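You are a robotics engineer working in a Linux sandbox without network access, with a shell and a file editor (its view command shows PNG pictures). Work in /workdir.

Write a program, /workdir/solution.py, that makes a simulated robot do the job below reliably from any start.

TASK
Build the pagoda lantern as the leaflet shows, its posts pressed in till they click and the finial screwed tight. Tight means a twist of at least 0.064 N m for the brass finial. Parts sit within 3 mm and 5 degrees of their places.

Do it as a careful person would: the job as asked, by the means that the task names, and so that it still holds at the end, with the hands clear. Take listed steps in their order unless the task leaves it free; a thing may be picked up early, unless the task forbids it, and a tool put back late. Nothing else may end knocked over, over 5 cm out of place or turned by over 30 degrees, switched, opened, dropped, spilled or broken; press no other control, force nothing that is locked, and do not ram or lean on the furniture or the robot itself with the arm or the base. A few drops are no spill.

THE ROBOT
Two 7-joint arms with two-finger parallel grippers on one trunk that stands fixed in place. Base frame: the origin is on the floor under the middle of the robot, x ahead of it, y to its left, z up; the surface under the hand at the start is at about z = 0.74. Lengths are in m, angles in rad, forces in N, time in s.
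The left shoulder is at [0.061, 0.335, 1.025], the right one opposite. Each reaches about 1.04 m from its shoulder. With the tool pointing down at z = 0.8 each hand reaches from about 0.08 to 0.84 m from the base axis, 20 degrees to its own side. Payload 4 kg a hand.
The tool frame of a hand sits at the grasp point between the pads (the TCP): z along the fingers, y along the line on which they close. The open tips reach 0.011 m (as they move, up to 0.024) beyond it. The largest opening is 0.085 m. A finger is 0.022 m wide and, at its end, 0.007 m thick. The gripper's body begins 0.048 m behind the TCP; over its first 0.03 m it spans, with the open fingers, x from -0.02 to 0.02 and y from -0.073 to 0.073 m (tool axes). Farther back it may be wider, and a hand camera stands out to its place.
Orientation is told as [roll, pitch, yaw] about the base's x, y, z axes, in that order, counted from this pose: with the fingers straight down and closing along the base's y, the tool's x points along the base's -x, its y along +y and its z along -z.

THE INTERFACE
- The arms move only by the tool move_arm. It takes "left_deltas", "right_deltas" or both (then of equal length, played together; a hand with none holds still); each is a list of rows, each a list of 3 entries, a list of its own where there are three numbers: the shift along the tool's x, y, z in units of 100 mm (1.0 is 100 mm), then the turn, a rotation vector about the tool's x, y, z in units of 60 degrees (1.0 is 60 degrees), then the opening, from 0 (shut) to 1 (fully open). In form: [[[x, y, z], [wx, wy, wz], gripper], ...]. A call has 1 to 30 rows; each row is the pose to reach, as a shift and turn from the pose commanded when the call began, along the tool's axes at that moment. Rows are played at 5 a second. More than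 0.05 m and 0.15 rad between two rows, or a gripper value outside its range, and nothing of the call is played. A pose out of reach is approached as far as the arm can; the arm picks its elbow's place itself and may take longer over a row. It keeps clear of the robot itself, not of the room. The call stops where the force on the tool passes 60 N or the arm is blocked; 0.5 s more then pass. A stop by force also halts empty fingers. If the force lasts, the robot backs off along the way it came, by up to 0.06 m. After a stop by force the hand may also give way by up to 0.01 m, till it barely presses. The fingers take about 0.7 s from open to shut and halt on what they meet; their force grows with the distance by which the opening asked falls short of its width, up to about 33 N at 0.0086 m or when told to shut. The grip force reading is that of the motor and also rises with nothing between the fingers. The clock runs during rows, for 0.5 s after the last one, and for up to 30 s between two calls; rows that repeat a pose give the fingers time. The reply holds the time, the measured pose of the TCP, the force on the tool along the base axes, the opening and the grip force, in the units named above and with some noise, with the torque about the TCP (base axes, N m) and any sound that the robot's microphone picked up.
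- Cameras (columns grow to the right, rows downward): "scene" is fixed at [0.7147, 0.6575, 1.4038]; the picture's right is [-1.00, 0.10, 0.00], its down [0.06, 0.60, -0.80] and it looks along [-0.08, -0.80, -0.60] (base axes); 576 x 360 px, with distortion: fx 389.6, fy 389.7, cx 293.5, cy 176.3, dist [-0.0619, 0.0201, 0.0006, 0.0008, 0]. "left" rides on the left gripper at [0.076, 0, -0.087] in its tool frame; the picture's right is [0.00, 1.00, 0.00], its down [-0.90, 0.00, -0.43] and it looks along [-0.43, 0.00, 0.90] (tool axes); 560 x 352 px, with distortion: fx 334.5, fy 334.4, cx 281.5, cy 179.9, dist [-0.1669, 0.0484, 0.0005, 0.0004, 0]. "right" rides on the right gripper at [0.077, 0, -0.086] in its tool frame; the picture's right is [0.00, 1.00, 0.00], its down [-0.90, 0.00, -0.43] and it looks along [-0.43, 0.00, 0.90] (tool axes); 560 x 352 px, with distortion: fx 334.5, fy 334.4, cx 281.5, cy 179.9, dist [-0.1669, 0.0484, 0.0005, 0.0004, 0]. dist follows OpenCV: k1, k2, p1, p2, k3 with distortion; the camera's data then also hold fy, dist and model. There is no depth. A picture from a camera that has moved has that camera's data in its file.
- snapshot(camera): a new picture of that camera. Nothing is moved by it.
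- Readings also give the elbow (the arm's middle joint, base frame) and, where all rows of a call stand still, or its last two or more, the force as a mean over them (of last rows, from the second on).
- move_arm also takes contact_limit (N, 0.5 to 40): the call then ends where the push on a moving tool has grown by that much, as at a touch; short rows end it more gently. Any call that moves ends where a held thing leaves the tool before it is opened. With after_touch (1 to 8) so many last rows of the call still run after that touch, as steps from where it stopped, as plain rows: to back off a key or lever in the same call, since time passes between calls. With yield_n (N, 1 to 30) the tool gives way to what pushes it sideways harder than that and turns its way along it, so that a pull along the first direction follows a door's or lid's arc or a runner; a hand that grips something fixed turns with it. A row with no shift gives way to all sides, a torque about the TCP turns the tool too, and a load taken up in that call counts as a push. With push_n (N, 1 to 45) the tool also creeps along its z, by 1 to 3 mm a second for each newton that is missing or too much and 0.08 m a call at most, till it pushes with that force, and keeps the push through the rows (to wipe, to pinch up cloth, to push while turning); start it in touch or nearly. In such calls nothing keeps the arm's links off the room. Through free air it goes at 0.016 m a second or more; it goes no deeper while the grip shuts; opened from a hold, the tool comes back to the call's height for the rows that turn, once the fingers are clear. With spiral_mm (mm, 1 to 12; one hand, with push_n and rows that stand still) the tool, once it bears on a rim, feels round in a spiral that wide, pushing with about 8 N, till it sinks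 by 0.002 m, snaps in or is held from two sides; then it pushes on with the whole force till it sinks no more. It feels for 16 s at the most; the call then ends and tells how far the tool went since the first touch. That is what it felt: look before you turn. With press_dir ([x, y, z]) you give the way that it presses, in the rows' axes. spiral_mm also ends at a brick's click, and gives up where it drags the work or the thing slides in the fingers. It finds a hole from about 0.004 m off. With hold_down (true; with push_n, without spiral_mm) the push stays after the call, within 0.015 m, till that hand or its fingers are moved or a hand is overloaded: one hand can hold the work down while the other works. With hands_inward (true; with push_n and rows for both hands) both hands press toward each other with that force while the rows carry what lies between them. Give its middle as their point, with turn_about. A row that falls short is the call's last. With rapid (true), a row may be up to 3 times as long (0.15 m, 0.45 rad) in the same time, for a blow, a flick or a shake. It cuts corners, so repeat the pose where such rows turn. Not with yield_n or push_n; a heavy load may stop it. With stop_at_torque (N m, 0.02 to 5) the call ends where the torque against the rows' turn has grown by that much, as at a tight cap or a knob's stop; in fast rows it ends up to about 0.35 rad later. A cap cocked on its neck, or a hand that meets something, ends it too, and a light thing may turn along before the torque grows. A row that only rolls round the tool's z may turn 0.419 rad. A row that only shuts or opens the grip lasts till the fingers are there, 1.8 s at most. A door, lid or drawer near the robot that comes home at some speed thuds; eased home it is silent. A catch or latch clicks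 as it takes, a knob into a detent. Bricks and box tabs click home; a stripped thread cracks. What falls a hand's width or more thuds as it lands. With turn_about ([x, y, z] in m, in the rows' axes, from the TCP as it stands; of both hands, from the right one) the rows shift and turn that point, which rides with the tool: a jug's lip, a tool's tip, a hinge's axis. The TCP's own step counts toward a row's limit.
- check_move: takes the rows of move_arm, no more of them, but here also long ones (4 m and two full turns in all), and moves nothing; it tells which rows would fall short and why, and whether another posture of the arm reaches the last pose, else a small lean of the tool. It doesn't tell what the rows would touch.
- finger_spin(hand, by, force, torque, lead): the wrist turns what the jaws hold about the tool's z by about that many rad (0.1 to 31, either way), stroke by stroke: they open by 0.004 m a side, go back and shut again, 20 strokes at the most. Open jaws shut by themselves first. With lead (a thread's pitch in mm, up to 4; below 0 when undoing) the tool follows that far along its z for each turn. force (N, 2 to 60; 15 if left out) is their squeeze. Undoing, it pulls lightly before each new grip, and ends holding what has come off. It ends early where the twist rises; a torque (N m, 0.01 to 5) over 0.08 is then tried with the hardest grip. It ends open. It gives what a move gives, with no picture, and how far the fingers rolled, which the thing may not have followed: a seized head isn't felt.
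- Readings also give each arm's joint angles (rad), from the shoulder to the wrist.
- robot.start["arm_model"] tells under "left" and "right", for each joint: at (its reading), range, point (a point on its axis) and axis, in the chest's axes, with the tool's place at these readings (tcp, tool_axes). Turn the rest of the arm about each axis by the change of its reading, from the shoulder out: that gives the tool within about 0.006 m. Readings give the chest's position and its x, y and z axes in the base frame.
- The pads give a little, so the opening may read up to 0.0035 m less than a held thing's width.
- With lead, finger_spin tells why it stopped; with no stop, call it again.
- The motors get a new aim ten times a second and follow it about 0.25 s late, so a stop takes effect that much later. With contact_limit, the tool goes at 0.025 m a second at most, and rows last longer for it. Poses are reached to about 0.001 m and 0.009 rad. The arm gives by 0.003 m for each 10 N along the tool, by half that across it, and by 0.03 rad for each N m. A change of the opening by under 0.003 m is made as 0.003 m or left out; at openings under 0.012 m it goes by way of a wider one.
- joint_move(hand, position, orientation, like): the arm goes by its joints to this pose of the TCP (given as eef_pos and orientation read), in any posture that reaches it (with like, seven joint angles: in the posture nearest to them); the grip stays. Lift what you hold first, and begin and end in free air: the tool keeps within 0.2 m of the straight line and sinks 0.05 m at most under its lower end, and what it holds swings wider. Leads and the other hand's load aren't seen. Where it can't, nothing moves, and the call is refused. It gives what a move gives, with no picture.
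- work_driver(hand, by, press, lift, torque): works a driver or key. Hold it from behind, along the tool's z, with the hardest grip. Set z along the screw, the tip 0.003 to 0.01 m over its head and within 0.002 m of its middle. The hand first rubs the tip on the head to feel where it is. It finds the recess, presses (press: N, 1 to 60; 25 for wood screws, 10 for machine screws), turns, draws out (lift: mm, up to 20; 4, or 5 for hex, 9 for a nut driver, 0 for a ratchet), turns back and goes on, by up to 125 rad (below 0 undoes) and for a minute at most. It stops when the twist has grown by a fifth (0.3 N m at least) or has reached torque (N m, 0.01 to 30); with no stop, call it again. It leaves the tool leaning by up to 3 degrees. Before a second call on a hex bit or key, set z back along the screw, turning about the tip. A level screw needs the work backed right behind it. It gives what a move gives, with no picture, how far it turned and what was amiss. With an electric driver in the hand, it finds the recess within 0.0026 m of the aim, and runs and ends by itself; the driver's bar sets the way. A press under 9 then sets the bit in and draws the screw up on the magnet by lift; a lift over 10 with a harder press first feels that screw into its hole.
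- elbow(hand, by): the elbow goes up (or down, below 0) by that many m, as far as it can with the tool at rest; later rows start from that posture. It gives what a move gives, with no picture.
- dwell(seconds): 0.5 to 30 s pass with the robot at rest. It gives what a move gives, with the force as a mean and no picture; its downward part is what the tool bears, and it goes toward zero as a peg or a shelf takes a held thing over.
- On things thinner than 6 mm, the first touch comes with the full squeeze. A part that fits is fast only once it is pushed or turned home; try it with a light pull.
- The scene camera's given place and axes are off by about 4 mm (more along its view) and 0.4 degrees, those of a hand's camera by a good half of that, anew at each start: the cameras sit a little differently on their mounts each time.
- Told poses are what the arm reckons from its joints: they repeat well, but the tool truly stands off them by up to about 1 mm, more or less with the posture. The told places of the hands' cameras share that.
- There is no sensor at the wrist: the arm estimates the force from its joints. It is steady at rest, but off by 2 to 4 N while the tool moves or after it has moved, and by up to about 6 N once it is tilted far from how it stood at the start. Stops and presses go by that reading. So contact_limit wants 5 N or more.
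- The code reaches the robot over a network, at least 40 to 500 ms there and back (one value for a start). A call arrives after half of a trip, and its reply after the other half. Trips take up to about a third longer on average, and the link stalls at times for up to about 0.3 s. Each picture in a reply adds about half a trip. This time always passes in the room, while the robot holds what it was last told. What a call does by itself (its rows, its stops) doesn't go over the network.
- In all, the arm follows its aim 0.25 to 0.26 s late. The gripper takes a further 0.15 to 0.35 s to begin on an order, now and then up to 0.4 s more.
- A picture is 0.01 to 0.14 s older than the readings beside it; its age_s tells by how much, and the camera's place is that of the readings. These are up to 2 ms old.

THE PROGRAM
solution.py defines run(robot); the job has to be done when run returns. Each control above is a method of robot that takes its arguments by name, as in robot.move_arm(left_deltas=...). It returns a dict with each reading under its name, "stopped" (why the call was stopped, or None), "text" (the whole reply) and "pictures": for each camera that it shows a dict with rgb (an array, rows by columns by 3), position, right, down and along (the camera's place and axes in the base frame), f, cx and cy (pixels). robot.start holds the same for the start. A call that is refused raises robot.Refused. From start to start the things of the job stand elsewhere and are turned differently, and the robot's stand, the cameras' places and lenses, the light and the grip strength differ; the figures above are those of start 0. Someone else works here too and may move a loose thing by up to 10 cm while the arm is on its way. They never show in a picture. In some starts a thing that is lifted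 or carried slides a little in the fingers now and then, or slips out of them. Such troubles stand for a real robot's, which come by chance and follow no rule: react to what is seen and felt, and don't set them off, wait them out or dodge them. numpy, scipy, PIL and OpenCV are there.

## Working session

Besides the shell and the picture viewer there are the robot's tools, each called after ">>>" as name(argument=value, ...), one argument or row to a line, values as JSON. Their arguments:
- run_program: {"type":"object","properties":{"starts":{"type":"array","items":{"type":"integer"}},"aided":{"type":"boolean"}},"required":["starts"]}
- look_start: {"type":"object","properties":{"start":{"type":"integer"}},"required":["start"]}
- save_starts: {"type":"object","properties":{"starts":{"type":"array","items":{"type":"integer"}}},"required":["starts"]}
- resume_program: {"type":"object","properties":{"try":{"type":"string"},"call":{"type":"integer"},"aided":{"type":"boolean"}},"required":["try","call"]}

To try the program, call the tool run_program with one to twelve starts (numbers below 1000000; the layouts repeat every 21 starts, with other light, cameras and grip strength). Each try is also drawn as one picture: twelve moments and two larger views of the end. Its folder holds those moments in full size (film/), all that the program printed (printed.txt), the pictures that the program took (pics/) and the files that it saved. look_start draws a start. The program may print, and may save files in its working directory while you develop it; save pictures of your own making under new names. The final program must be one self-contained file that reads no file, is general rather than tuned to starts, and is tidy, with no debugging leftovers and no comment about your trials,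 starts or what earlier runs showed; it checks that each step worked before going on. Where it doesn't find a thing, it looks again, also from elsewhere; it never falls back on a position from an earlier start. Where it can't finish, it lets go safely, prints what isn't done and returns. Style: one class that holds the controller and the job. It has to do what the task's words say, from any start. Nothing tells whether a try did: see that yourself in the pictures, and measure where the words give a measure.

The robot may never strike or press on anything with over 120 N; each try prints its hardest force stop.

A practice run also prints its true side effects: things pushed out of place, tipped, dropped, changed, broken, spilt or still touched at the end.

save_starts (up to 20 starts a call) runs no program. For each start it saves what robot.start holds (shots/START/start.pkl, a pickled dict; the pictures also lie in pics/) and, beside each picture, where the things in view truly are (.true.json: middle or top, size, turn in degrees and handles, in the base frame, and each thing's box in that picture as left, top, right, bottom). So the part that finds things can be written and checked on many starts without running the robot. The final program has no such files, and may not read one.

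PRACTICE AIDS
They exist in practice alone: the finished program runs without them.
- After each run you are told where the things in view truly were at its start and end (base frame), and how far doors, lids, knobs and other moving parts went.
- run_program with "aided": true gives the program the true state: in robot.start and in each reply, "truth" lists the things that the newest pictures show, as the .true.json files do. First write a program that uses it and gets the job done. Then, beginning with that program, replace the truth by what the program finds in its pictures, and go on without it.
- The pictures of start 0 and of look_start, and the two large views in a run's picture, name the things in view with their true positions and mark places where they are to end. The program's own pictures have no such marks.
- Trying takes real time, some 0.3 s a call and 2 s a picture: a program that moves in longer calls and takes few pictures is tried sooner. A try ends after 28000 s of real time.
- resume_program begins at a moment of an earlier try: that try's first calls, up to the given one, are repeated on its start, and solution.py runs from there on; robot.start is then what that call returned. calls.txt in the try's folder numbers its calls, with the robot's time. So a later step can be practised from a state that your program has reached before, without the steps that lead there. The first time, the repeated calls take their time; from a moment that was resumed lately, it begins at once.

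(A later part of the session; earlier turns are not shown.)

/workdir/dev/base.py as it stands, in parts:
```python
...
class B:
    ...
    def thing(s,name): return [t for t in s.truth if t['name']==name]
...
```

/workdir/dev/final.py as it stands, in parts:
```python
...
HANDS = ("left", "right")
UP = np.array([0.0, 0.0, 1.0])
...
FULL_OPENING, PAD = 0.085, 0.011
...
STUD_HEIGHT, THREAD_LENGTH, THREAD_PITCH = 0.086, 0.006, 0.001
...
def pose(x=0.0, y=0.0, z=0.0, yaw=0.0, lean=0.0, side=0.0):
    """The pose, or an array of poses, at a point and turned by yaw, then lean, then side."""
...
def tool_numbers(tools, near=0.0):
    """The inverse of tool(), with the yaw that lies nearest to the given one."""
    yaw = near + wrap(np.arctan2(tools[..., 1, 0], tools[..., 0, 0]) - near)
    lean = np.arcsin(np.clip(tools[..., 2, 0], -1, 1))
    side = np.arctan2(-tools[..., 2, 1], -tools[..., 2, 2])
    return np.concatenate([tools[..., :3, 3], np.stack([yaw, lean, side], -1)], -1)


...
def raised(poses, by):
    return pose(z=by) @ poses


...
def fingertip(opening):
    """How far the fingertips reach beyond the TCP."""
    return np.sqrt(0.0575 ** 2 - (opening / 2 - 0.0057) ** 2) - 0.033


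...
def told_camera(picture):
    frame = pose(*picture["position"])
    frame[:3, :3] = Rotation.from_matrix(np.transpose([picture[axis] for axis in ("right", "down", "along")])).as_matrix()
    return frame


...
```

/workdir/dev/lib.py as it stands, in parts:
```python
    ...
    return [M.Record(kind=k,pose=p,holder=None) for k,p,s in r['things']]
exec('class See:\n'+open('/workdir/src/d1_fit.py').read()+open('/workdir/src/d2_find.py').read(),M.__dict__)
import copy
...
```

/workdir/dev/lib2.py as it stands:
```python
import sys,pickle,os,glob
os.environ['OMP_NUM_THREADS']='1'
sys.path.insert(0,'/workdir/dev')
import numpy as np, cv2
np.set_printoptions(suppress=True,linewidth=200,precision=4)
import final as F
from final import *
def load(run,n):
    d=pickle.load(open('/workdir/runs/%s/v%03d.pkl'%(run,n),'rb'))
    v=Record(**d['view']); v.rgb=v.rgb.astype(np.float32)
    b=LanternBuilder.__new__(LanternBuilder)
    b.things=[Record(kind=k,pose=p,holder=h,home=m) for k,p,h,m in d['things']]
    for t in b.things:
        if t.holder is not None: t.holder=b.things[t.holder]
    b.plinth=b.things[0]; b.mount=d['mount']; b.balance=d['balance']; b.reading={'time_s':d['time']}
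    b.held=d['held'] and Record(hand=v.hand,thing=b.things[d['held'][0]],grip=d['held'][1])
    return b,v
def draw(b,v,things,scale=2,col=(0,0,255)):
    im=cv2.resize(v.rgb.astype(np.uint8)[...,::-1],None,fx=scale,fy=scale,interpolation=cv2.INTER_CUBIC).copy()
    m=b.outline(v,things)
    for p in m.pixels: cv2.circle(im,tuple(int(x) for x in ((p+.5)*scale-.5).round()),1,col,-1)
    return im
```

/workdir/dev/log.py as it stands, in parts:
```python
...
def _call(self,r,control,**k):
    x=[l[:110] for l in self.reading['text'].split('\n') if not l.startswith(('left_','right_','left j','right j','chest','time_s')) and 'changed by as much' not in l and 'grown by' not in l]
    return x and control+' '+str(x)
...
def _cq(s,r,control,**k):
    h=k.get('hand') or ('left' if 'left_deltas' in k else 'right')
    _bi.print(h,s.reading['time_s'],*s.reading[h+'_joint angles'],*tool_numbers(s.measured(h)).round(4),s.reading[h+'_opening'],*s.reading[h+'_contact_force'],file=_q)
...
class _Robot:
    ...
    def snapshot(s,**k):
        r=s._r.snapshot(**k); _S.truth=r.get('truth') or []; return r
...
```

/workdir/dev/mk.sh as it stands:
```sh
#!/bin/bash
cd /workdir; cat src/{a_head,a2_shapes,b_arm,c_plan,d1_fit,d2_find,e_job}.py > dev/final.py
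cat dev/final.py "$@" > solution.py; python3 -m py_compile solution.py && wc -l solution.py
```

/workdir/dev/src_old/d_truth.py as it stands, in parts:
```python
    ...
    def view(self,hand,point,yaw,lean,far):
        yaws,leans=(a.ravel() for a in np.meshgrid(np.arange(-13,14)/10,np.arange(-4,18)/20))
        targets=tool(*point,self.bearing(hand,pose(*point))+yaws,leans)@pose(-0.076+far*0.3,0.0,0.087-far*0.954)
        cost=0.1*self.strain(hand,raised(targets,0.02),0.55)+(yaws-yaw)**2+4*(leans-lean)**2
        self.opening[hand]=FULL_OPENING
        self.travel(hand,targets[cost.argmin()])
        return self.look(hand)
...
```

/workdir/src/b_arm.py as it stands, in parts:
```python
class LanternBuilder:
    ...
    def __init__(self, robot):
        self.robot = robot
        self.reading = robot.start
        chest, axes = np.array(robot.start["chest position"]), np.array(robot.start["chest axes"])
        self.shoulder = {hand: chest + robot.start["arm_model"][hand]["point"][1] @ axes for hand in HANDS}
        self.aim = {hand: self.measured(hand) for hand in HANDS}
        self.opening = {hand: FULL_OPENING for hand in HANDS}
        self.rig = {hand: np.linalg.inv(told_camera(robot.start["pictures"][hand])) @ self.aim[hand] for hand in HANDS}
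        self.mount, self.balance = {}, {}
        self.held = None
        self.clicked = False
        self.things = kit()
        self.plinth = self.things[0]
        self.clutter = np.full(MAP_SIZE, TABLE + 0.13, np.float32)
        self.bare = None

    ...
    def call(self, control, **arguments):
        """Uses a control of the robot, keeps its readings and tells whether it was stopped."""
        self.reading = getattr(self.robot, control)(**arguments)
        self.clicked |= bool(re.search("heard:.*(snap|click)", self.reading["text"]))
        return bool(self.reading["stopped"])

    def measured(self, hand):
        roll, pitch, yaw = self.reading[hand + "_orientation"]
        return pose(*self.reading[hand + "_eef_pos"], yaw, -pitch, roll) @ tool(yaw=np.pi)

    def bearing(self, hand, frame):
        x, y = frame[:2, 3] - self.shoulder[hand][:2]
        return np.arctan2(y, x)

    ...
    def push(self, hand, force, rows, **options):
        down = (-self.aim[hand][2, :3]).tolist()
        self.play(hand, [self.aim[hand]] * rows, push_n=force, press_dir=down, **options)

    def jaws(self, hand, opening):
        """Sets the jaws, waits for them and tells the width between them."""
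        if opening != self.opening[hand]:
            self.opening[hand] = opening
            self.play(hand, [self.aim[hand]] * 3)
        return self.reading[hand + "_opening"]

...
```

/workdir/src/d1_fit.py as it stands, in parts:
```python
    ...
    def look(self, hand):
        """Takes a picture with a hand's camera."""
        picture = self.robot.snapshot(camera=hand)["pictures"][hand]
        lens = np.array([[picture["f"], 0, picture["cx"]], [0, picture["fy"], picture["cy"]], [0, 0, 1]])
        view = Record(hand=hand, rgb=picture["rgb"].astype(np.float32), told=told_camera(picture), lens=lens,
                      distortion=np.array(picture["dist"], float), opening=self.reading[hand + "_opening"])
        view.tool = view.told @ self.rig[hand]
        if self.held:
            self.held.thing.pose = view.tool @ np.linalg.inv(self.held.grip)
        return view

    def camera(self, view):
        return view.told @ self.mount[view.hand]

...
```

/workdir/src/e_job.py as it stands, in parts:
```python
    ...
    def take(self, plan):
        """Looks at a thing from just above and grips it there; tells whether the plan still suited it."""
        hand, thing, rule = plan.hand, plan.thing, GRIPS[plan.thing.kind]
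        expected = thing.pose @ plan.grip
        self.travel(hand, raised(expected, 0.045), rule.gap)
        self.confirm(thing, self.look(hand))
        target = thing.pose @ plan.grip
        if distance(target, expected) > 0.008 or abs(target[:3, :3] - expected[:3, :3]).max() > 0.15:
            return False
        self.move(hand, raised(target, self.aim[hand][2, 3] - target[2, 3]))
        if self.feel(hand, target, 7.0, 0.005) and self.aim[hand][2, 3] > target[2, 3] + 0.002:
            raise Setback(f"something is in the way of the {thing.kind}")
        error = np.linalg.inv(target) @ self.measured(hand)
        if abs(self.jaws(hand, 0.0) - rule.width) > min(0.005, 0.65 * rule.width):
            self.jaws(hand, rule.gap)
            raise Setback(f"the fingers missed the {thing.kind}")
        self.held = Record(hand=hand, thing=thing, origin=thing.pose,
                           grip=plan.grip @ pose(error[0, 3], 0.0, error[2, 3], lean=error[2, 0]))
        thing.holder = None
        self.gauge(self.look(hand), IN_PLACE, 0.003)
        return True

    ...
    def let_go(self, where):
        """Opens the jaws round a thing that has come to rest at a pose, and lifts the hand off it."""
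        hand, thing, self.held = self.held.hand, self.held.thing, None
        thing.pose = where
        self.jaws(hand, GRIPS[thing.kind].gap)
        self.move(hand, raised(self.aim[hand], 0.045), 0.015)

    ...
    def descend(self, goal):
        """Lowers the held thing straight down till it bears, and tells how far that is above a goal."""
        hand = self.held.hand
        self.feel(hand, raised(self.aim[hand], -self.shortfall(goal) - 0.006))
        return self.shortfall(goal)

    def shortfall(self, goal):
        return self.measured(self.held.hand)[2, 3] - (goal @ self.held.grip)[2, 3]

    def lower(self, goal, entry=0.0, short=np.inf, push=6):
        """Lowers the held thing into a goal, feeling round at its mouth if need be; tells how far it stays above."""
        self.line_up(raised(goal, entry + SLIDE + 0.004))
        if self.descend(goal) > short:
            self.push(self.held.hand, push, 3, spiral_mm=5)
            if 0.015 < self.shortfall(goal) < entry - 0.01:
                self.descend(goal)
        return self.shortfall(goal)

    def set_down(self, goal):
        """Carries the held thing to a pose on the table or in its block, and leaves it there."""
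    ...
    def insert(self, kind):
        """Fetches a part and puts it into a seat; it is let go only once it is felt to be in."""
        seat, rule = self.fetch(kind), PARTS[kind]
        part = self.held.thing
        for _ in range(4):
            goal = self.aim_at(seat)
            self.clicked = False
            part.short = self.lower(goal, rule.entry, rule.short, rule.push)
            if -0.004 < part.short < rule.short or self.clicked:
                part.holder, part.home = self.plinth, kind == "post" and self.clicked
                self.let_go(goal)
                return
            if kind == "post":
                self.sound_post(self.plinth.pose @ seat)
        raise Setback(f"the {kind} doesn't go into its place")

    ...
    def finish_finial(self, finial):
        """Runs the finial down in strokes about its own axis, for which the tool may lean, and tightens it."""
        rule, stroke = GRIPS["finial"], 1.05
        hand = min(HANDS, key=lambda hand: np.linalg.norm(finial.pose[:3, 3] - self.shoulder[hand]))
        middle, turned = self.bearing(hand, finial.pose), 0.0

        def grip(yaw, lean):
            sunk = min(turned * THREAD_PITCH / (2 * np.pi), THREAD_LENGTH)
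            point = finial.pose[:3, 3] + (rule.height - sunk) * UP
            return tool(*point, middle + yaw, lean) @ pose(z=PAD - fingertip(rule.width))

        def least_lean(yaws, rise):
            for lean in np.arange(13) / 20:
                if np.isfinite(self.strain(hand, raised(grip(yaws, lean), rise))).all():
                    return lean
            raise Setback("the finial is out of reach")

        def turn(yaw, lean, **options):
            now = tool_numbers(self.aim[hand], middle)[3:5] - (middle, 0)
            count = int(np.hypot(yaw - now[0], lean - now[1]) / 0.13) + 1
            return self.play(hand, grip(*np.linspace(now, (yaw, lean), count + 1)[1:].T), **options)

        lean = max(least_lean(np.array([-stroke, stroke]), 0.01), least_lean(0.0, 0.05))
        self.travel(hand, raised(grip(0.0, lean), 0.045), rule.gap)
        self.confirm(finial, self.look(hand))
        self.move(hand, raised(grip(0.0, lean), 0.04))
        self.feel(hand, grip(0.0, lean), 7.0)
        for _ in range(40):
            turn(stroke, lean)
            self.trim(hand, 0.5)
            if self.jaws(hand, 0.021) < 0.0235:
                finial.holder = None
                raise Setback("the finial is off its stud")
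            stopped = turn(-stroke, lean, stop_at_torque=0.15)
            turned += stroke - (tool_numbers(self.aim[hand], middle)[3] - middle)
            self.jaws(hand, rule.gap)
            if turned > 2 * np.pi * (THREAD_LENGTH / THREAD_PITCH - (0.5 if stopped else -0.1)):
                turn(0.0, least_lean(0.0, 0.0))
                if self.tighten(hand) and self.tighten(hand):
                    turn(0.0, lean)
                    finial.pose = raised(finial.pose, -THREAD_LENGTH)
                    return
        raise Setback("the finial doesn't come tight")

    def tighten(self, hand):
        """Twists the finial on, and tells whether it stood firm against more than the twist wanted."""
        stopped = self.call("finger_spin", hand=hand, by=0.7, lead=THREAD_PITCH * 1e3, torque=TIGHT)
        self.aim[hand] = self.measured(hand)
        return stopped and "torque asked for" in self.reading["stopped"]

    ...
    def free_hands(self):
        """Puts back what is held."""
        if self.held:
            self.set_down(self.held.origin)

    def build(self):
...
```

```bash
cd /workdir
python3 - <<'E'
import re
def sub(f,a,b):
    s=open(f).read(); assert s.count(a)==1,(f,a,s.count(a)); open(f,'w').write(s.replace(a,b))
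sub('src/b_arm.py','''        self.rig = {hand: np.linalg.inv(told_camera(robot.start["pictures"][hand])) @ self.aim[hand] for hand in HANDS}
        self.mount, self.balance = {}, {}
''','''        self.rig, self.mount, self.balance = {}, {}, {}
''')
sub('src/b_arm.py','''        self.reading = getattr(self.robot, control)(**arguments)
''','''        self.reading = {**self.reading, **getattr(self.robot, control)(**arguments)}
''')
sub('src/d1_fit.py','''        """Takes a picture with a hand's camera."""
        picture = self.robot.snapshot(camera=hand)["pictures"][hand]
''','''        """Takes a picture with a hand's camera; a held thing is taken to have moved along with that camera."""
        self.call("snapshot", camera=hand)
        picture = self.reading["pictures"][hand]
''')
sub('src/d1_fit.py','''                      distortion=np.array(picture["dist"], float), opening=self.reading[hand + "_opening"])
        view.tool = view.told @ self.rig[hand]
        if self.held:
            self.held.thing.pose = view.tool @ np.linalg.inv(self.held.grip)
        return view
''','''                      distortion=np.array(picture["dist"], float), opening=self.reading[hand + "_opening"],
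                      tool=self.measured(hand))
        if self.held:
            self.held.thing.pose = view.told @ self.rig[hand] @ np.linalg.inv(self.held.grip)
            self.held.grip = np.linalg.inv(self.held.thing.pose) @ view.tool
        self.rig[hand] = np.linalg.inv(view.told) @ view.tool
        return view
''')
sub('src/e_job.py','''        if self.descend(goal) > short:
            self.push(self.held.hand, push, 3, spiral_mm=5)
            if 0.015 < self.shortfall(goal) < entry - 0.01:
                self.descend(goal)
        return self.shortfall(goal)
''','''        if self.descend(goal) > max(short, entry - 0.015):
            self.push(self.held.hand, push, 3, spiral_mm=5)
        for _ in range(2):
            if 0.015 < self.shortfall(goal) < entry - 0.015:
                self.descend(goal)
        return self.shortfall(goal)
''')
sub('src/e_job.py','''        self.held = Record(hand=hand, thing=thing, origin=thing.pose,
''','''        self.held = Record(hand=hand, thing=thing, origin=thing.pose, holder=thing.holder,
''')
sub('src/e_job.py','''        """Puts back what is held."""
        if self.held:
            self.set_down(self.held.origin)
''','''        """Puts back what is held or, failing that, sets it down where it is."""
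        held = self.held
        if held:
            try:
                self.set_down(held.origin)
                held.thing.holder = held.holder
            finally:
                if self.held:
                    self.descend(held.origin)
                    self.let_go(self.measured(held.hand) @ np.linalg.inv(held.grip))
''')
sub('src/e_job.py','''        middle, turned = self.bearing(hand, finial.pose), 0.0
''','''        middle = self.bearing(hand, finial.pose)
''')
sub('src/e_job.py','''            sunk = min(turned * THREAD_PITCH / (2 * np.pi), THREAD_LENGTH)
            point = finial.pose[:3, 3] + (rule.height - sunk) * UP
            return tool(*point, middle + yaw, lean) @ pose(z=PAD - fingertip(rule.width))
''','''            point = finial.pose[:3, 3] + rule.height * UP
            return tool(*point, middle + yaw, lean) @ pose(z=PAD - fingertip(rule.width))
''')
sub('src/e_job.py','''        for _ in range(40):
            turn(stroke, lean)''','''        for _ in range(50):
            turn(stroke, lean)''')
sub('src/e_job.py','''            turned += stroke - (tool_numbers(self.aim[hand], middle)[3] - middle)
            self.jaws(hand, rule.gap)
            if turned > 2 * np.pi * (THREAD_LENGTH / THREAD_PITCH - (0.5 if stopped else -0.1)):
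                turn(0.0, least_lean(0.0, 0.0))
                if self.tighten(hand) and self.tighten(hand):
                    turn(0.0, lean)
                    finial.pose = raised(finial.pose, -THREAD_LENGTH)
                    return
''','''            advance = (stroke + middle - tool_numbers(self.aim[hand], middle)[3]) * THREAD_PITCH / (2 * np.pi)
            finial.pose = raised(finial.pose, -np.clip(finial.short, 0, advance))
            finial.short -= advance
            self.jaws(hand, rule.gap)
            if finial.short < THREAD_PITCH * (0.5 if stopped else -0.1):
                turn(0.0, least_lean(0.0, 0.0))
                if self.tighten(hand) and self.tighten(hand):
                    turn(0.0, lean)
                    return
''')
sub('src/e_job.py','''                part.holder, part.home = self.plinth, kind == "post" and self.clicked
''','''                part.holder, part.home = self.plinth, kind == "post" and self.clicked
                part.short = THREAD_LENGTH if kind == "finial" else part.short
''')
E
sed -i "s/if name==XXX//" dev/log.py; python3 - <<'E'
s=open('/workdir/dev/log.py').read()
s=s.replace("    x=[l[:110] for l","    if control=='snapshot': return\n    x=[l[:110] for l")
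s=s.replace("    h=k.get('hand') or","    h=k.get('hand') or k.get('camera') or")
open('/workdir/dev/log.py','w').write(s)
E
dev/mk.sh dev/log.py; df -h /workdir | tail -1; du -sh runs
```

```text
1322 solution.py
/dev/vda        252G  3.1G   79G   4% /
1.6G	runs
```

>>> run_program(
  starts=[1,2,3,4,5,7,8,9,10,11,12,13],
  aided=true,
)

```text
start 1: the program ran to its end; ended at 841 s after 374 calls; force stops 0; side effects: none; picture: runs/020_start1/film.png
truly, at the start (base frame, m): lantern plinth middle [0.616, 0.011, 0.756], turned -88.0 degrees; fretwork pane middle [0.569, 0.318, 0.793], turned 2.0 degrees; fretwork pane middle [0.571, 0.268, 0.793], turned 2.0 degrees; fretwork pane middle [0.573, 0.218, 0.793], turned 2.0 degrees; fretwork pane middle [0.575, 0.168, 0.793], turned 2.0 degrees; pink votive middle [0.756, 0.002, 0.77], turned 48.0 degrees; pagoda roof middle [0.788, -0.195, 0.784], turned -101.0 degrees; grooved post middle [0.562, -0.141, 0.808], turned -65.0 degrees; grooved post middle [0.587, -0.195, 0.808], turned -65.0 degrees; grooved post middle [0.642, -0.169, 0.808], turned -65.0 degrees; grooved post middle [0.616, -0.115, 0.808], turned -65.0 degrees; brass finial middle [0.68, 0.157, 0.754], turned 174.0 degrees; pane block middle [0.572, 0.243, 0.753], turned -88.0 degrees; post block middle [0.602, -0.155, 0.751], turned -65.0 degrees; drip pan middle [0.61, -0.388, 0.765], turned -90.0 degrees; drip pan middle [0.61, -0.475, 0.765], turned -90.0 degrees
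truly, at the end (base frame, m): lantern plinth middle [0.616, 0.011, 0.756], turned -88.0 degrees; pagoda roof middle [0.617, 0.011, 0.904], turned -88.0 degrees; brass finial middle [0.617, 0.011, 0.959], turned 42.0 degrees; drip pan middle [0.61, -0.475, 0.765], turned -90.0 degrees; drip pan middle [0.61, -0.388, 0.765], turned -90.0 degrees; drip pan middle [0.61, -0.562, 0.765], turned -90.0 degrees; drip pan middle [0.688, -0.431, 0.765], turned -90.0 degrees; drip pan middle [0.688, -0.519, 0.765], turned -90.0 degrees; peg board middle [0.7, -0.475, 0.753], turned -90.0 degrees; pane block middle [0.572, 0.243, 0.753], turned -88.0 degrees; plain brass cup middle [0.785, -0.415, 0.771], turned -90.0 degrees; plain brass cup middle [0.785, -0.355, 0.771], turned -90.0 degrees; post block middle [0.601, -0.155, 0.751], turned -65.0 degrees
Done: the lantern is built.

start 2: the program ran to its end; ended at 914 s after 420 calls; force stops 0; side effects: none; picture: runs/020_start2/film.png
truly, at the start (base frame, m): lantern plinth middle [0.655, -0.021, 0.756], turned -84.0 degrees; fretwork pane middle [0.625, 0.258, 0.793], turned 6.0 degrees; fretwork pane middle [0.63, 0.208, 0.793], turned 6.0 degrees; fretwork pane middle [0.636, 0.159, 0.793], turned 6.0 degrees; fretwork pane middle [0.641, 0.109, 0.793], turned 6.0 degrees; pink votive middle [0.743, 0.214, 0.77], turned 68.0 degrees; pagoda roof middle [0.817, -0.225, 0.784], turned -78.0 degrees; grooved post middle [0.618, -0.154, 0.808], turned -105.0 degrees; grooved post middle [0.602, -0.212, 0.808], turned -105.0 degrees; grooved post middle [0.66, -0.228, 0.808], turned -105.0 degrees; grooved post middle [0.676, -0.17, 0.808], turned -105.0 degrees; brass finial middle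 [0.817, 0.001, 0.754], turned -147.0 degrees; pane block middle [0.633, 0.184, 0.753], turned -84.0 degrees; post block middle [0.639, -0.191, 0.751], turned -105.0 degrees; drip pan middle [0.66, -0.438, 0.765], turned -90.0 degrees; drip pan middle [0.66, -0.525, 0.765], turned -90.0 degrees
truly, at the end (base frame, m): lantern plinth middle [0.655, -0.021, 0.756], turned -84.0 degrees; fretwork pane middle [0.606, -0.026, 0.811], turned -84.0 degrees; fretwork pane middle [0.651, 0.029, 0.811], turned 6.0 degrees; fretwork pane middle [0.661, -0.07, 0.811], turned 6.0 degrees; fretwork pane middle [0.705, -0.016, 0.811], turned -84.0 degrees; pink votive middle [0.656, -0.02, 0.794], turned 67.0 degrees; pagoda roof middle [0.655, -0.021, 0.904], turned -84.0 degrees; grooved post middle [0.71, -0.066, 0.811], turned -84.0 degrees; grooved post middle [0.611, -0.076, 0.811], turned -84.0 degrees; grooved post middle [0.6, 0.024, 0.811], turned -84.0 degrees; grooved post middle [0.7, 0.034, 0.811], turned -84.0 degrees; brass finial middle [0.655, -0.021, 0.959], turned -137.0 degrees; drip pan middle [0.66, -0.438, 0.765], turned -90.0 degrees; drip pan middle [0.66, -0.525, 0.765], turned -90.0 degrees; drip pan middle [0.66, -0.612, 0.765], turned -90.0 degrees; drip pan middle [0.738, -0.481, 0.765], turned -90.0 degrees
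Done: the lantern is built.

start 3: the program ran to its end; ended at 1000 s after 413 calls; force stops 0; side effects: none; picture: runs/020_start3/film.png
truly, at the start (base frame, m): lantern plinth middle [0.613, 0.019, 0.756], turned -92.0 degrees; fretwork pane middle [0.619, 0.293, 0.793], turned -1.0 degrees; fretwork pane middle [0.619, 0.243, 0.793], turned -1.0 degrees; fretwork pane middle [0.618, 0.193, 0.793], turned -1.0 degrees; fretwork pane middle [0.618, 0.143, 0.793], turned -1.0 degrees; pink votive middle [0.751, 0.138, 0.77], turned 112.0 degrees; pagoda roof middle [0.784, -0.181, 0.784], turned -96.0 degrees; grooved post middle [0.554, -0.209, 0.808], turned -72.0 degrees; grooved post middle [0.573, -0.266, 0.808], turned -72.0 degrees; grooved post middle [0.63, -0.247, 0.808], turned -72.0 degrees; grooved post middle [0.611, -0.19, 0.808], turned -72.0 degrees; brass finial middle [0.739, -0.04, 0.754], turned 71.0 degrees; pane block middle [0.618, 0.218, 0.753], turned -91.0 degrees; post block middle [0.592, -0.228, 0.751], turned -72.0 degrees; drip pan middle [0.61, -0.388, 0.765], turned -90.0 degrees; drip pan middle [0.61, -0.475, 0.765], turned -90.0 degrees
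truly, at the end (base frame, m): lantern plinth middle [0.613, 0.019, 0.756], turned -92.0 degrees; fretwork pane middle [0.612, -0.031, 0.811], turned -2.0 degrees; pink votive middle [0.613, 0.019, 0.794], turned 140.0 degrees; pagoda roof middle [0.613, 0.018, 0.904], turned -92.0 degrees; brass finial middle [0.613, 0.018, 0.959], turned -54.0 degrees; drip pan middle [0.61, -0.475, 0.765], turned -90.0 degrees; drip pan middle [0.61, -0.388, 0.765], turned -90.0 degrees; drip pan middle [0.61, -0.562, 0.765], turned -90.0 degrees; drip pan middle [0.688, -0.431, 0.765], turned -90.0 degrees; drip pan middle [0.688, -0.519, 0.765], turned -90.0 degrees; peg board middle [0.7, -0.475, 0.753], turned -90.0 degrees; post block middle [0.591, -0.228, 0.751], turned -72.0 degrees; pane block middle [0.618, 0.217, 0.753], turned -91.0 degrees; plain brass cup middle [0.785, -0.415, 0.771], turned -90.0 degrees; plain brass cup middle [0.785, -0.355, 0.771], turned -90.0 degrees
Setback: the pane slipped out of the fingers
Done: the lantern is built.

start 4: the program ran to its end; ended at 924 s after 396 calls; force stops 0; side effects: none; picture: runs/020_start4/film.png
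truly, at the start (base frame, m): lantern plinth middle [0.765, 0.21, 0.756], turned 6.0 degrees; fretwork pane middle [0.599, 0.325, 0.793], turned -3.0 degrees; fretwork pane middle [0.596, 0.275, 0.793], turned -3.0 degrees; fretwork pane middle [0.593, 0.225, 0.793], turned -3.0 degrees; fretwork pane middle [0.59, 0.175, 0.793], turned -3.0 degrees; pink votive middle [0.569, -0.103, 0.77], turned -32.0 degrees; pagoda roof middle [0.713, -0.008, 0.784], turned -98.0 degrees; grooved post middle [0.572, -0.182, 0.808], turned -89.0 degrees; grooved post middle [0.573, -0.242, 0.808], turned -89.0 degrees; grooved post middle [0.633, -0.241, 0.808], turned -89.0 degrees; grooved post middle [0.632, -0.181, 0.808], turned -89.0 degrees; brass finial middle [0.578, 0.051, 0.754], turned 111.0 degrees; post block middle [0.602, -0.211, 0.751], turned -89.0 degrees; pane block middle [0.595, 0.25, 0.753], turned -93.0 degrees; drip pan middle [0.61, -0.338, 0.765], turned -90.0 degrees; drip pan middle [0.61, -0.425, 0.765], turned -90.0 degrees
truly, at the end (base frame, m): lantern plinth middle [0.765, 0.209, 0.756], turned 33.0 degrees; fretwork pane middle [0.724, 0.182, 0.811], turned -57.0 degrees; fretwork pane middle [0.738, 0.251, 0.811], turned 33.0 degrees; fretwork pane middle [0.792, 0.167, 0.811], turned 33.0 degrees; fretwork pane middle [0.808, 0.236, 0.811], turned -57.0 degrees; pink votive middle [0.766, 0.21, 0.794], turned 46.0 degrees; pagoda roof middle [0.766, 0.208, 0.904], turned -57.0 degrees; grooved post middle [0.696, 0.224, 0.811], turned 33.0 degrees; grooved post middle [0.835, 0.194, 0.811], turned 33.0 degrees; grooved post middle [0.751, 0.14, 0.811], turned -147.0 degrees; brass finial middle [0.766, 0.208, 0.959], turned 133.0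 degrees; drip pan middle [0.61, -0.425, 0.765], turned -90.0 degrees; drip pan middle [0.61, -0.512, 0.765], turned -90.0 degrees; drip pan middle [0.61, -0.338, 0.765], turned -90.0 degrees; drip pan middle [0.688, -0.469, 0.765], turned -90.0 degrees; drip pan middle [0.688, -0.381, 0.765], turned -90.0 degrees
Done: the lantern is built.

start 5: the program ran to its end; ended at 862 s after 401 calls; force stops 0; side effects: none; picture: runs/020_start5/film.png
truly, at the start (base frame, m): lantern plinth middle [0.705, 0.017, 0.756], turned -79.0 degrees; fretwork pane middle [0.634, 0.313, 0.793], turned -2.0 degrees; fretwork pane middle [0.632, 0.263, 0.793], turned -2.0 degrees; fretwork pane middle [0.63, 0.213, 0.793], turned -2.0 degrees; fretwork pane middle [0.628, 0.163, 0.793], turned -2.0 degrees; pink votive middle [0.739, 0.249, 0.77], turned 15.0 degrees; pagoda roof middle [0.814, -0.204, 0.784], turned -94.0 degrees; grooved post middle [0.607, -0.127, 0.808], turned -100.0 degrees; grooved post middle [0.597, -0.186, 0.808], turned -100.0 degrees; grooved post middle [0.656, -0.197, 0.808], turned -100.0 degrees; grooved post middle [0.667, -0.137, 0.808], turned -100.0 degrees; brass finial middle [0.611, -0.284, 0.754], turned 111.0 degrees; drip pan middle [0.66, -0.388, 0.765], turned -90.0 degrees; pane block middle [0.631, 0.238, 0.753], turned -92.0 degrees; drip pan middle [0.66, -0.475, 0.765], turned -90.0 degrees; post block middle [0.632, -0.162, 0.751], turned -100.0 degrees
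truly, at the end (base frame, m): lantern plinth middle [0.705, 0.017, 0.756], turned -79.0 degrees; fretwork pane middle [0.696, 0.066, 0.811], turned 11.0 degrees; pagoda roof middle [0.706, 0.018, 0.904], turned -78.0 degrees; grooved post middle [0.745, 0.076, 0.811], turned -79.0 degrees; grooved post middle [0.647, 0.057, 0.811], turned -79.0 degrees; brass finial middle [0.706, 0.018, 0.959], turned 59.0 degrees; drip pan middle [0.66, -0.475, 0.765], turned -90.0 degrees; drip pan middle [0.66, -0.388, 0.765], turned -90.0 degrees; drip pan middle [0.66, -0.562, 0.765], turned -90.0 degrees; drip pan middle [0.738, -0.431, 0.765], turned -90.0 degrees; drip pan middle [0.738, -0.519, 0.765], turned -90.0 degrees; pane block middle [0.631, 0.238, 0.753], turned -92.0 degrees; peg board middle [0.75, -0.475, 0.753], turned -90.0 degrees; post block middle [0.632, -0.162, 0.751], turned -100.0 degrees; plain brass cup middle [0.835, -0.475, 0.771], turned -90.0 degrees; plain brass cup middle [0.835, -0.415, 0.771], turned -90.0 degrees
Done: the lantern is built.

start 7: the program ran to its end; ended at 945 s after 418 calls; force stops 0; side effects: none; picture: runs/020_start7/film.png
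truly, at the start (base frame, m): lantern plinth middle [0.676, 0.069, 0.756], turned -84.0 degrees; fretwork pane middle [0.613, 0.348, 0.793], turned -8.0 degrees; fretwork pane middle [0.606, 0.298, 0.793], turned -8.0 degrees; fretwork pane middle [0.599, 0.249, 0.793], turned -8.0 degrees; fretwork pane middle [0.592, 0.199, 0.793], turned -8.0 degrees; pink votive middle [0.717, 0.296, 0.77], turned 146.0 degrees; pagoda roof middle [0.743, -0.141, 0.784], turned -78.0 degrees; grooved post middle [0.538, -0.167, 0.808], turned -87.0 degrees; grooved post middle [0.541, -0.227, 0.808], turned -87.0 degrees; grooved post middle [0.601, -0.224, 0.808], turned -87.0 degrees; grooved post middle [0.598, -0.164, 0.808], turned -87.0 degrees; brass finial middle [0.79, 0.242, 0.754], turned -110.0 degrees; post block middle [0.569, -0.196, 0.751], turned -87.0 degrees; drip pan middle [0.61, -0.338, 0.765], turned -90.0 degrees; drip pan middle [0.61, -0.425, 0.765], turned -90.0 degrees; drip pan middle [0.688, -0.381, 0.765], turned -90.0 degrees
truly, at the end (base frame, m): lantern plinth middle [0.677, 0.069, 0.756], turned -84.0 degrees; fretwork pane middle [0.671, 0.118, 0.811], turned 6.0 degrees; pagoda roof middle [0.677, 0.07, 0.904], turned -84.0 degrees; grooved post middle [0.721, 0.124, 0.811], turned 7.0 degrees; grooved post middle [0.622, 0.114, 0.811], turned -84.0 degrees; brass finial middle [0.677, 0.07, 0.959], turned 88.0 degrees; drip pan middle [0.61, -0.425, 0.765], turned -90.0 degrees; drip pan middle [0.61, -0.512, 0.765], turned -90.0 degrees; drip pan middle [0.61, -0.338, 0.765], turned -90.0 degrees; drip pan middle [0.688, -0.469, 0.765], turned -90.0 degrees; drip pan middle [0.688, -0.381, 0.765], turned -90.0 degrees; pane block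 middle [0.603, 0.274, 0.753], turned -98.0 degrees; peg board middle [0.7, -0.425, 0.753], turned -90.0 degrees; plain brass cup middle [0.785, -0.425, 0.771], turned -90.0 degrees; post block middle [0.569, -0.196, 0.751], turned -88.0 degrees; plain brass cup middle [0.785, -0.485, 0.771], turned -90.0 degrees
Done: the lantern is built.

start 8: the program ran to its end; ended at 954 s after 402 calls; force stops 0; side effects: none; picture: runs/020_start8/film.png
truly, at the start (base frame, m): lantern plinth middle [0.71, -0.023, 0.756], turned 85.0 degrees; fretwork pane middle [0.597, 0.264, 0.793], turned 3.0 degrees; fretwork pane middle [0.6, 0.214, 0.793], turned 3.0 degrees; fretwork pane middle [0.603, 0.164, 0.793], turned 3.0 degrees; fretwork pane middle [0.605, 0.114, 0.793], turned 3.0 degrees; pink votive middle [0.805, 0.119, 0.77], turned -171.0 degrees; pagoda roof middle [0.768, -0.224, 0.784], turned -92.0 degrees; grooved post middle [0.572, -0.252, 0.808], turned -97.0 degrees; grooved post middle [0.565, -0.311, 0.808], turned -97.0 degrees; grooved post middle [0.624, -0.318, 0.808], turned -97.0 degrees; grooved post middle [0.631, -0.259, 0.808], turned -97.0 degrees; brass finial middle [0.592, -0.179, 0.754], turned -99.0 degrees; pane block middle [0.601, 0.189, 0.753], turned -87.0 degrees; post block middle [0.598, -0.285, 0.751], turned -97.0 degrees; drip pan middle [0.61, -0.438, 0.765], turned -90.0 degrees; drip pan middle [0.61, -0.525, 0.765], turned -90.0 degrees
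truly, at the end (base frame, m): lantern plinth middle [0.712, -0.023, 0.756], turned 71.0 degrees; fretwork pane middle [0.597, 0.264, 0.793], turned 3.0 degrees; fretwork pane middle [0.6, 0.214, 0.793], turned 3.0 degrees; fretwork pane middle [0.603, 0.164, 0.793], turned 3.0 degrees; fretwork pane middle [0.605, 0.114, 0.793], turned 3.0 degrees; pink votive middle [0.805, 0.119, 0.77], turned -171.0 degrees; pagoda roof middle [0.768, -0.224, 0.784], turned -92.0 degrees; grooved post middle [0.634, -0.108, 0.761], turned 170.0 degrees; grooved post middle [0.743, -0.086, 0.811], turned -108.0 degrees; grooved post middle [0.681, 0.041, 0.811], turned -19.0 degrees; grooved post middle [0.776, 0.008, 0.811], turned 162.0 degrees; brass finial middle [0.546, 0.042, 0.76], turned -94.0 degrees; drip pan middle [0.61, -0.438, 0.765], turned -90.0 degrees; drip pan middle [0.61, -0.525, 0.765], turned -90.0 degrees; drip pan middle [0.688, -0.481, 0.765], turned -90.0 degrees; drip pan middle [0.61, -0.612, 0.765], turned -90.0 degrees
Setback: the post slipped out of the fingers
Setback: the post slipped out of the fingers
Setback: the hands can't bring the post to its place
Setback: the hands can't bring the post to its place
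Setback: the hands can't bring the post to its place
Setback: the hands can't bring the post to its place
Setback: the hands can't bring the post to its place
Setback: the hands can't bring the post to its place
Setback: the hands can't bring the post to its place
Setback: the hands can't bring the post to its place
Setback: the hands can't bring the post to its place
Setback: the hands can't bring the post to its place
Setback: the hands can't bring the post to its place
Setback: the hands can't bring the post to its place
Not done: roof, votive, finial, post, pane, pane, pane, pane

start 9: the program ran to its end; ended at 831 s after 368 calls; force stops 0; side effects: none; picture: runs/020_start9/film.png
truly, at the start (base frame, m): lantern plinth middle [0.59, 0.001, 0.756], turned -8.0 degrees; fretwork pane middle [0.593, 0.363, 0.793], turned -3.0 degrees; fretwork pane middle [0.591, 0.313, 0.793], turned -3.0 degrees; fretwork pane middle [0.588, 0.263, 0.793], turned -3.0 degrees; fretwork pane middle [0.585, 0.213, 0.793], turned -3.0 degrees; pink votive middle [0.697, 0.153, 0.77], turned -145.0 degrees; pagoda roof middle [0.786, -0.157, 0.784], turned -87.0 degrees; grooved post middle [0.553, -0.157, 0.808], turned -71.0 degrees; grooved post middle [0.572, -0.214, 0.808], turned -71.0 degrees; grooved post middle [0.628, -0.195, 0.808], turned -71.0 degrees; grooved post middle [0.609, -0.138, 0.808], turned -71.0 degrees; brass finial middle [0.772, 0.145, 0.754], turned 129.0 degrees; pane block middle [0.589, 0.288, 0.753], turned -93.0 degrees; post block middle [0.591, -0.176, 0.751], turned -71.0 degrees; drip pan middle [0.61, -0.338, 0.765], turned -90.0 degrees; drip pan middle [0.61, -0.425, 0.765], turned -90.0 degrees
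truly, at the end (base frame, m): lantern plinth middle [0.59, 0.001, 0.756], turned -9.0 degrees; fretwork pane middle [0.583, -0.048, 0.811], turned -8.0 degrees; pagoda roof middle [0.59, 0.001, 0.904], turned -98.0 degrees; brass finial middle [0.59, 0.001, 0.959], turned -171.0 degrees; drip pan middle [0.61, -0.425, 0.765], turned -90.0 degrees; drip pan middle [0.61, -0.512, 0.765], turned -90.0 degrees; drip pan middle [0.61, -0.338, 0.765], turned -90.0 degrees; drip pan middle [0.688, -0.469, 0.765], turned -90.0 degrees; drip pan middle [0.688, -0.381, 0.765], turned -90.0 degrees; pane block middle [0.589, 0.287, 0.753], turned -93.0 degrees; peg board middle [0.7, -0.425, 0.753], turned -90.0 degrees; plain brass cup middle [0.785, -0.425, 0.771], turned -90.0 degrees; plain brass cup middle [0.785, -0.485, 0.771], turned -90.0 degrees; plain brass cup middle [0.785, -0.365, 0.771], turned -90.0 degrees; post block middle [0.589, -0.176, 0.751], turned -72.0 degrees; plain brass cup middle [0.785, -0.305, 0.771], turned -90.0 degrees
Done: the lantern is built.

start 10: the program ran to its end; ended at 904 s after 408 calls; force stops 0; side effects: none; picture: runs/020_start10/film.png
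truly, at the start (base frame, m): lantern plinth middle [0.645, -0.032, 0.756], turned -104.0 degrees; fretwork pane middle [0.597, 0.253, 0.793], turned 0.0 degrees; fretwork pane middle [0.597, 0.203, 0.793], turned 0.0 degrees; fretwork pane middle [0.597, 0.153, 0.793], turned 0.0 degrees; fretwork pane middle [0.597, 0.103, 0.793], turned 0.0 degrees; pink votive middle [0.746, 0.145, 0.77], turned 173.0 degrees; pagoda roof middle [0.77, -0.215, 0.784], turned -90.0 degrees; grooved post middle [0.573, -0.224, 0.808], turned -84.0 degrees; grooved post middle [0.579, -0.284, 0.808], turned -84.0 degrees; grooved post middle [0.639, -0.278, 0.808], turned -84.0 degrees; grooved post middle [0.633, -0.219, 0.808], turned -84.0 degrees; brass finial middle [0.786, 0.05, 0.754], turned -43.0 degrees; post block middle [0.606, -0.251, 0.751], turned -84.0 degrees; drip pan middle [0.61, -0.438, 0.765], turned -90.0 degrees; pane block middle [0.597, 0.178, 0.753], turned -90.0 degrees; drip pan middle [0.61, -0.525, 0.765], turned -90.0 degrees
truly, at the end (base frame, m): lantern plinth middle [0.641, -0.033, 0.756], turned -106.0 degrees; fretwork pane middle [0.655, 0.015, 0.811], turned -16.0 degrees; fretwork pane middle [0.593, -0.02, 0.811], turned -106.0 degrees; pagoda roof middle [0.641, -0.033, 0.904], turned -106.0 degrees; grooved post middle [0.606, 0.029, 0.811], turned -16.0 degrees; grooved post middle [0.579, -0.067, 0.811], turned -106.0 degrees; grooved post middle [0.703, 0.001, 0.811], turned -106.0 degrees; brass finial middle [0.641, -0.033, 0.959], turned 52.0 degrees; drip pan middle [0.61, -0.438, 0.765], turned -90.0 degrees; drip pan middle [0.61, -0.525, 0.765], turned -90.0 degrees; drip pan middle [0.688, -0.481, 0.765], turned -90.0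 degrees; drip pan middle [0.61, -0.612, 0.765], turned -90.0 degrees; drip pan middle [0.688, -0.569, 0.765], turned -90.0 degrees; peg board middle [0.7, -0.525, 0.753], turned -90.0 degrees; post block middle [0.605, -0.251, 0.751], turned -84.0 degrees; plain brass cup middle [0.785, -0.465, 0.771], turned -90.0 degrees
Done: the lantern is built.

start 11: the program ran to its end; ended at 815 s after 374 calls; force stops 0; side effects: none; picture: runs/020_start11/film.png
truly, at the start (base frame, m): lantern plinth middle [0.642, 0.024, 0.756], turned -91.0 degrees; fretwork pane middle [0.636, 0.293, 0.793], turned 7.0 degrees; fretwork pane middle [0.642, 0.244, 0.793], turned 7.0 degrees; fretwork pane middle [0.648, 0.194, 0.793], turned 7.0 degrees; fretwork pane middle [0.654, 0.144, 0.793], turned 7.0 degrees; pink votive middle [0.837, 0.073, 0.77], turned 19.0 degrees; pagoda roof middle [0.815, -0.126, 0.784], turned -93.0 degrees; grooved post middle [0.587, -0.186, 0.808], turned -89.0 degrees; grooved post middle [0.588, -0.246, 0.808], turned -89.0 degrees; grooved post middle [0.648, -0.245, 0.808], turned -89.0 degrees; grooved post middle [0.647, -0.185, 0.808], turned -89.0 degrees; brass finial middle [0.764, 0.174, 0.754], turned -116.0 degrees; drip pan middle [0.66, -0.388, 0.765], turned -90.0 degrees; post block middle [0.618, -0.215, 0.751], turned -89.0 degrees; pane block middle [0.645, 0.219, 0.753], turned -83.0 degrees; drip pan middle [0.66, -0.475, 0.765], turned -90.0 degrees
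truly, at the end (base frame, m): lantern plinth middle [0.642, 0.024, 0.756], turned -91.0 degrees; fretwork pane middle [0.643, 0.075, 0.811], turned -1.0 degrees; pink votive middle [0.642, 0.024, 0.794], turned 99.0 degrees; pagoda roof middle [0.642, 0.024, 0.904], turned -90.0 degrees; grooved post middle [0.692, 0.073, 0.811], turned -1.0 degrees; grooved post middle [0.592, 0.075, 0.811], turned -91.0 degrees; brass finial middle [0.642, 0.024, 0.959], turned 105.0 degrees; drip pan middle [0.66, -0.475, 0.765], turned -90.0 degrees; drip pan middle [0.66, -0.388, 0.765], turned -90.0 degrees; drip pan middle [0.66, -0.562, 0.765], turned -90.0 degrees; drip pan middle [0.738, -0.431, 0.765], turned -90.0 degrees; drip pan middle [0.738, -0.519, 0.765], turned -90.0 degrees; peg board middle [0.75, -0.475, 0.753], turned -90.0 degrees; post block middle [0.617, -0.214, 0.751], turned -89.0 degrees; pane block middle [0.645, 0.219, 0.753], turned -83.0 degrees; plain brass cup middle [0.835, -0.475, 0.771], turned -90.0 degrees
Setback: the post slipped out of the fingers
Done: the lantern is built.

start 12: the program ran to its end; ended at 931 s after 405 calls; force stops 0; side effects: none; picture: runs/020_start12/film.png
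truly, at the start (base frame, m): lantern plinth middle [0.651, 0.014, 0.756], turned -175.0 degrees; fretwork pane middle [0.645, 0.305, 0.793], turned -7.0 degrees; fretwork pane middle [0.639, 0.256, 0.793], turned -7.0 degrees; fretwork pane middle [0.633, 0.206, 0.793], turned -7.0 degrees; fretwork pane middle [0.627, 0.157, 0.793], turned -7.0 degrees; pink votive middle [0.785, 0.021, 0.77], turned -6.0 degrees; pagoda roof middle [0.836, -0.179, 0.784], turned -88.0 degrees; grooved post middle [0.611, -0.136, 0.808], turned -69.0 degrees; grooved post middle [0.633, -0.192, 0.808], turned -69.0 degrees; grooved post middle [0.689, -0.17, 0.808], turned -69.0 degrees; grooved post middle [0.667, -0.114, 0.808], turned -69.0 degrees; brass finial middle [0.693, -0.285, 0.754], turned -83.0 degrees; pane block middle [0.636, 0.231, 0.753], turned -97.0 degrees; post block middle [0.65, -0.153, 0.751], turned -69.0 degrees; drip pan middle [0.66, -0.388, 0.765], turned -90.0 degrees
truly, at the end (base frame, m): lantern plinth middle [0.65, 0.014, 0.756], turned -176.0 degrees; fretwork pane middle [0.601, 0.01, 0.811], turned -86.0 degrees; fretwork pane middle [0.654, -0.037, 0.811], turned 4.0 degrees; fretwork pane middle [0.7, 0.017, 0.811], turned -86.0 degrees; pink votive middle [0.651, 0.013, 0.794], turned 19.0 degrees; pagoda roof middle [0.65, 0.014, 0.904], turned -86.0 degrees; grooved post middle [0.703, -0.033, 0.811], turned -86.0 degrees; grooved post middle [0.604, -0.04, 0.811], turned -86.0 degrees; grooved post middle [0.597, 0.06, 0.811], turned -87.0 degrees; brass finial middle [0.65, 0.014, 0.959], turned -90.0 degrees; drip pan middle [0.66, -0.475, 0.765], turned -90.0 degrees; drip pan middle [0.66, -0.388, 0.765], turned -90.0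 degrees; drip pan middle [0.66, -0.562, 0.765], turned -90.0 degrees; drip pan middle [0.738, -0.431, 0.765], turned -90.0 degrees; drip pan middle [0.738, -0.519, 0.765], turned -90.0 degrees; peg board middle [0.75, -0.475, 0.753], turned -90.0 degrees
Setback: the votive slipped out of the fingers
Setback: the votive slipped out of the fingers
Done: the lantern is built.

start 13: the program ran to its end; ended at 969 s after 442 calls; force stops 0; side effects: none; picture: runs/020_start13/film.png
truly, at the start (base frame, m): lantern plinth middle [0.595, -0.106, 0.756], turned -92.0 degrees; fretwork pane middle [0.6, 0.169, 0.793], turned -4.0 degrees; fretwork pane middle [0.597, 0.119, 0.793], turned -4.0 degrees; fretwork pane middle [0.593, 0.07, 0.793], turned -4.0 degrees; fretwork pane middle [0.59, 0.02, 0.793], turned -4.0 degrees; pink votive middle [0.814, 0.135, 0.77], turned -135.0 degrees; pagoda roof middle [0.773, -0.263, 0.784], turned -90.0 degrees; grooved post middle [0.564, -0.321, 0.808], turned -85.0 degrees; grooved post middle [0.569, -0.381, 0.808], turned -85.0 degrees; grooved post middle [0.629, -0.376, 0.808], turned -85.0 degrees; grooved post middle [0.623, -0.316, 0.808], turned -85.0 degrees; brass finial middle [0.713, -0.042, 0.754], turned -106.0 degrees; post block middle [0.596, -0.348, 0.751], turned -85.0 degrees; drip pan middle [0.61, -0.488, 0.765], turned -90.0 degrees; pane block middle [0.595, 0.095, 0.753], turned -94.0 degrees; drip pan middle [0.61, -0.575, 0.765], turned -90.0 degrees
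truly, at the end (base frame, m): lantern plinth middle [0.595, -0.106, 0.756], turned -92.0 degrees; fretwork pane middle [0.546, -0.104, 0.811], turned -92.0 degrees; fretwork pane middle [0.598, -0.056, 0.811], turned -2.0 degrees; fretwork pane middle [0.594, -0.156, 0.811], turned -2.0 degrees; pink votive middle [0.596, -0.106, 0.794], turned -131.0 degrees; pagoda roof middle [0.595, -0.106, 0.904], turned -91.0 degrees; grooved post middle [0.647, -0.058, 0.811], turned -92.0 degrees; grooved post middle [0.643, -0.158, 0.811], turned -91.0 degrees; grooved post middle [0.547, -0.054, 0.811], turned -92.0 degrees; grooved post middle [0.543, -0.154, 0.811], turned -92.0 degrees; brass finial middle [0.595, -0.106, 0.959], turned 87.0 degrees; drip pan middle [0.61, -0.488, 0.765], turned -90.0 degrees; post block middle [0.596, -0.348, 0.751], turned -85.0 degrees; drip pan middle [0.61, -0.575, 0.765], turned -90.0 degrees; drip pan middle [0.688, -0.531, 0.765], turned -90.0 degrees; drip pan middle [0.61, -0.662, 0.765], turned -90.0 degrees
Setback: the votive is no longer where it was
Done: the lantern is built.
```

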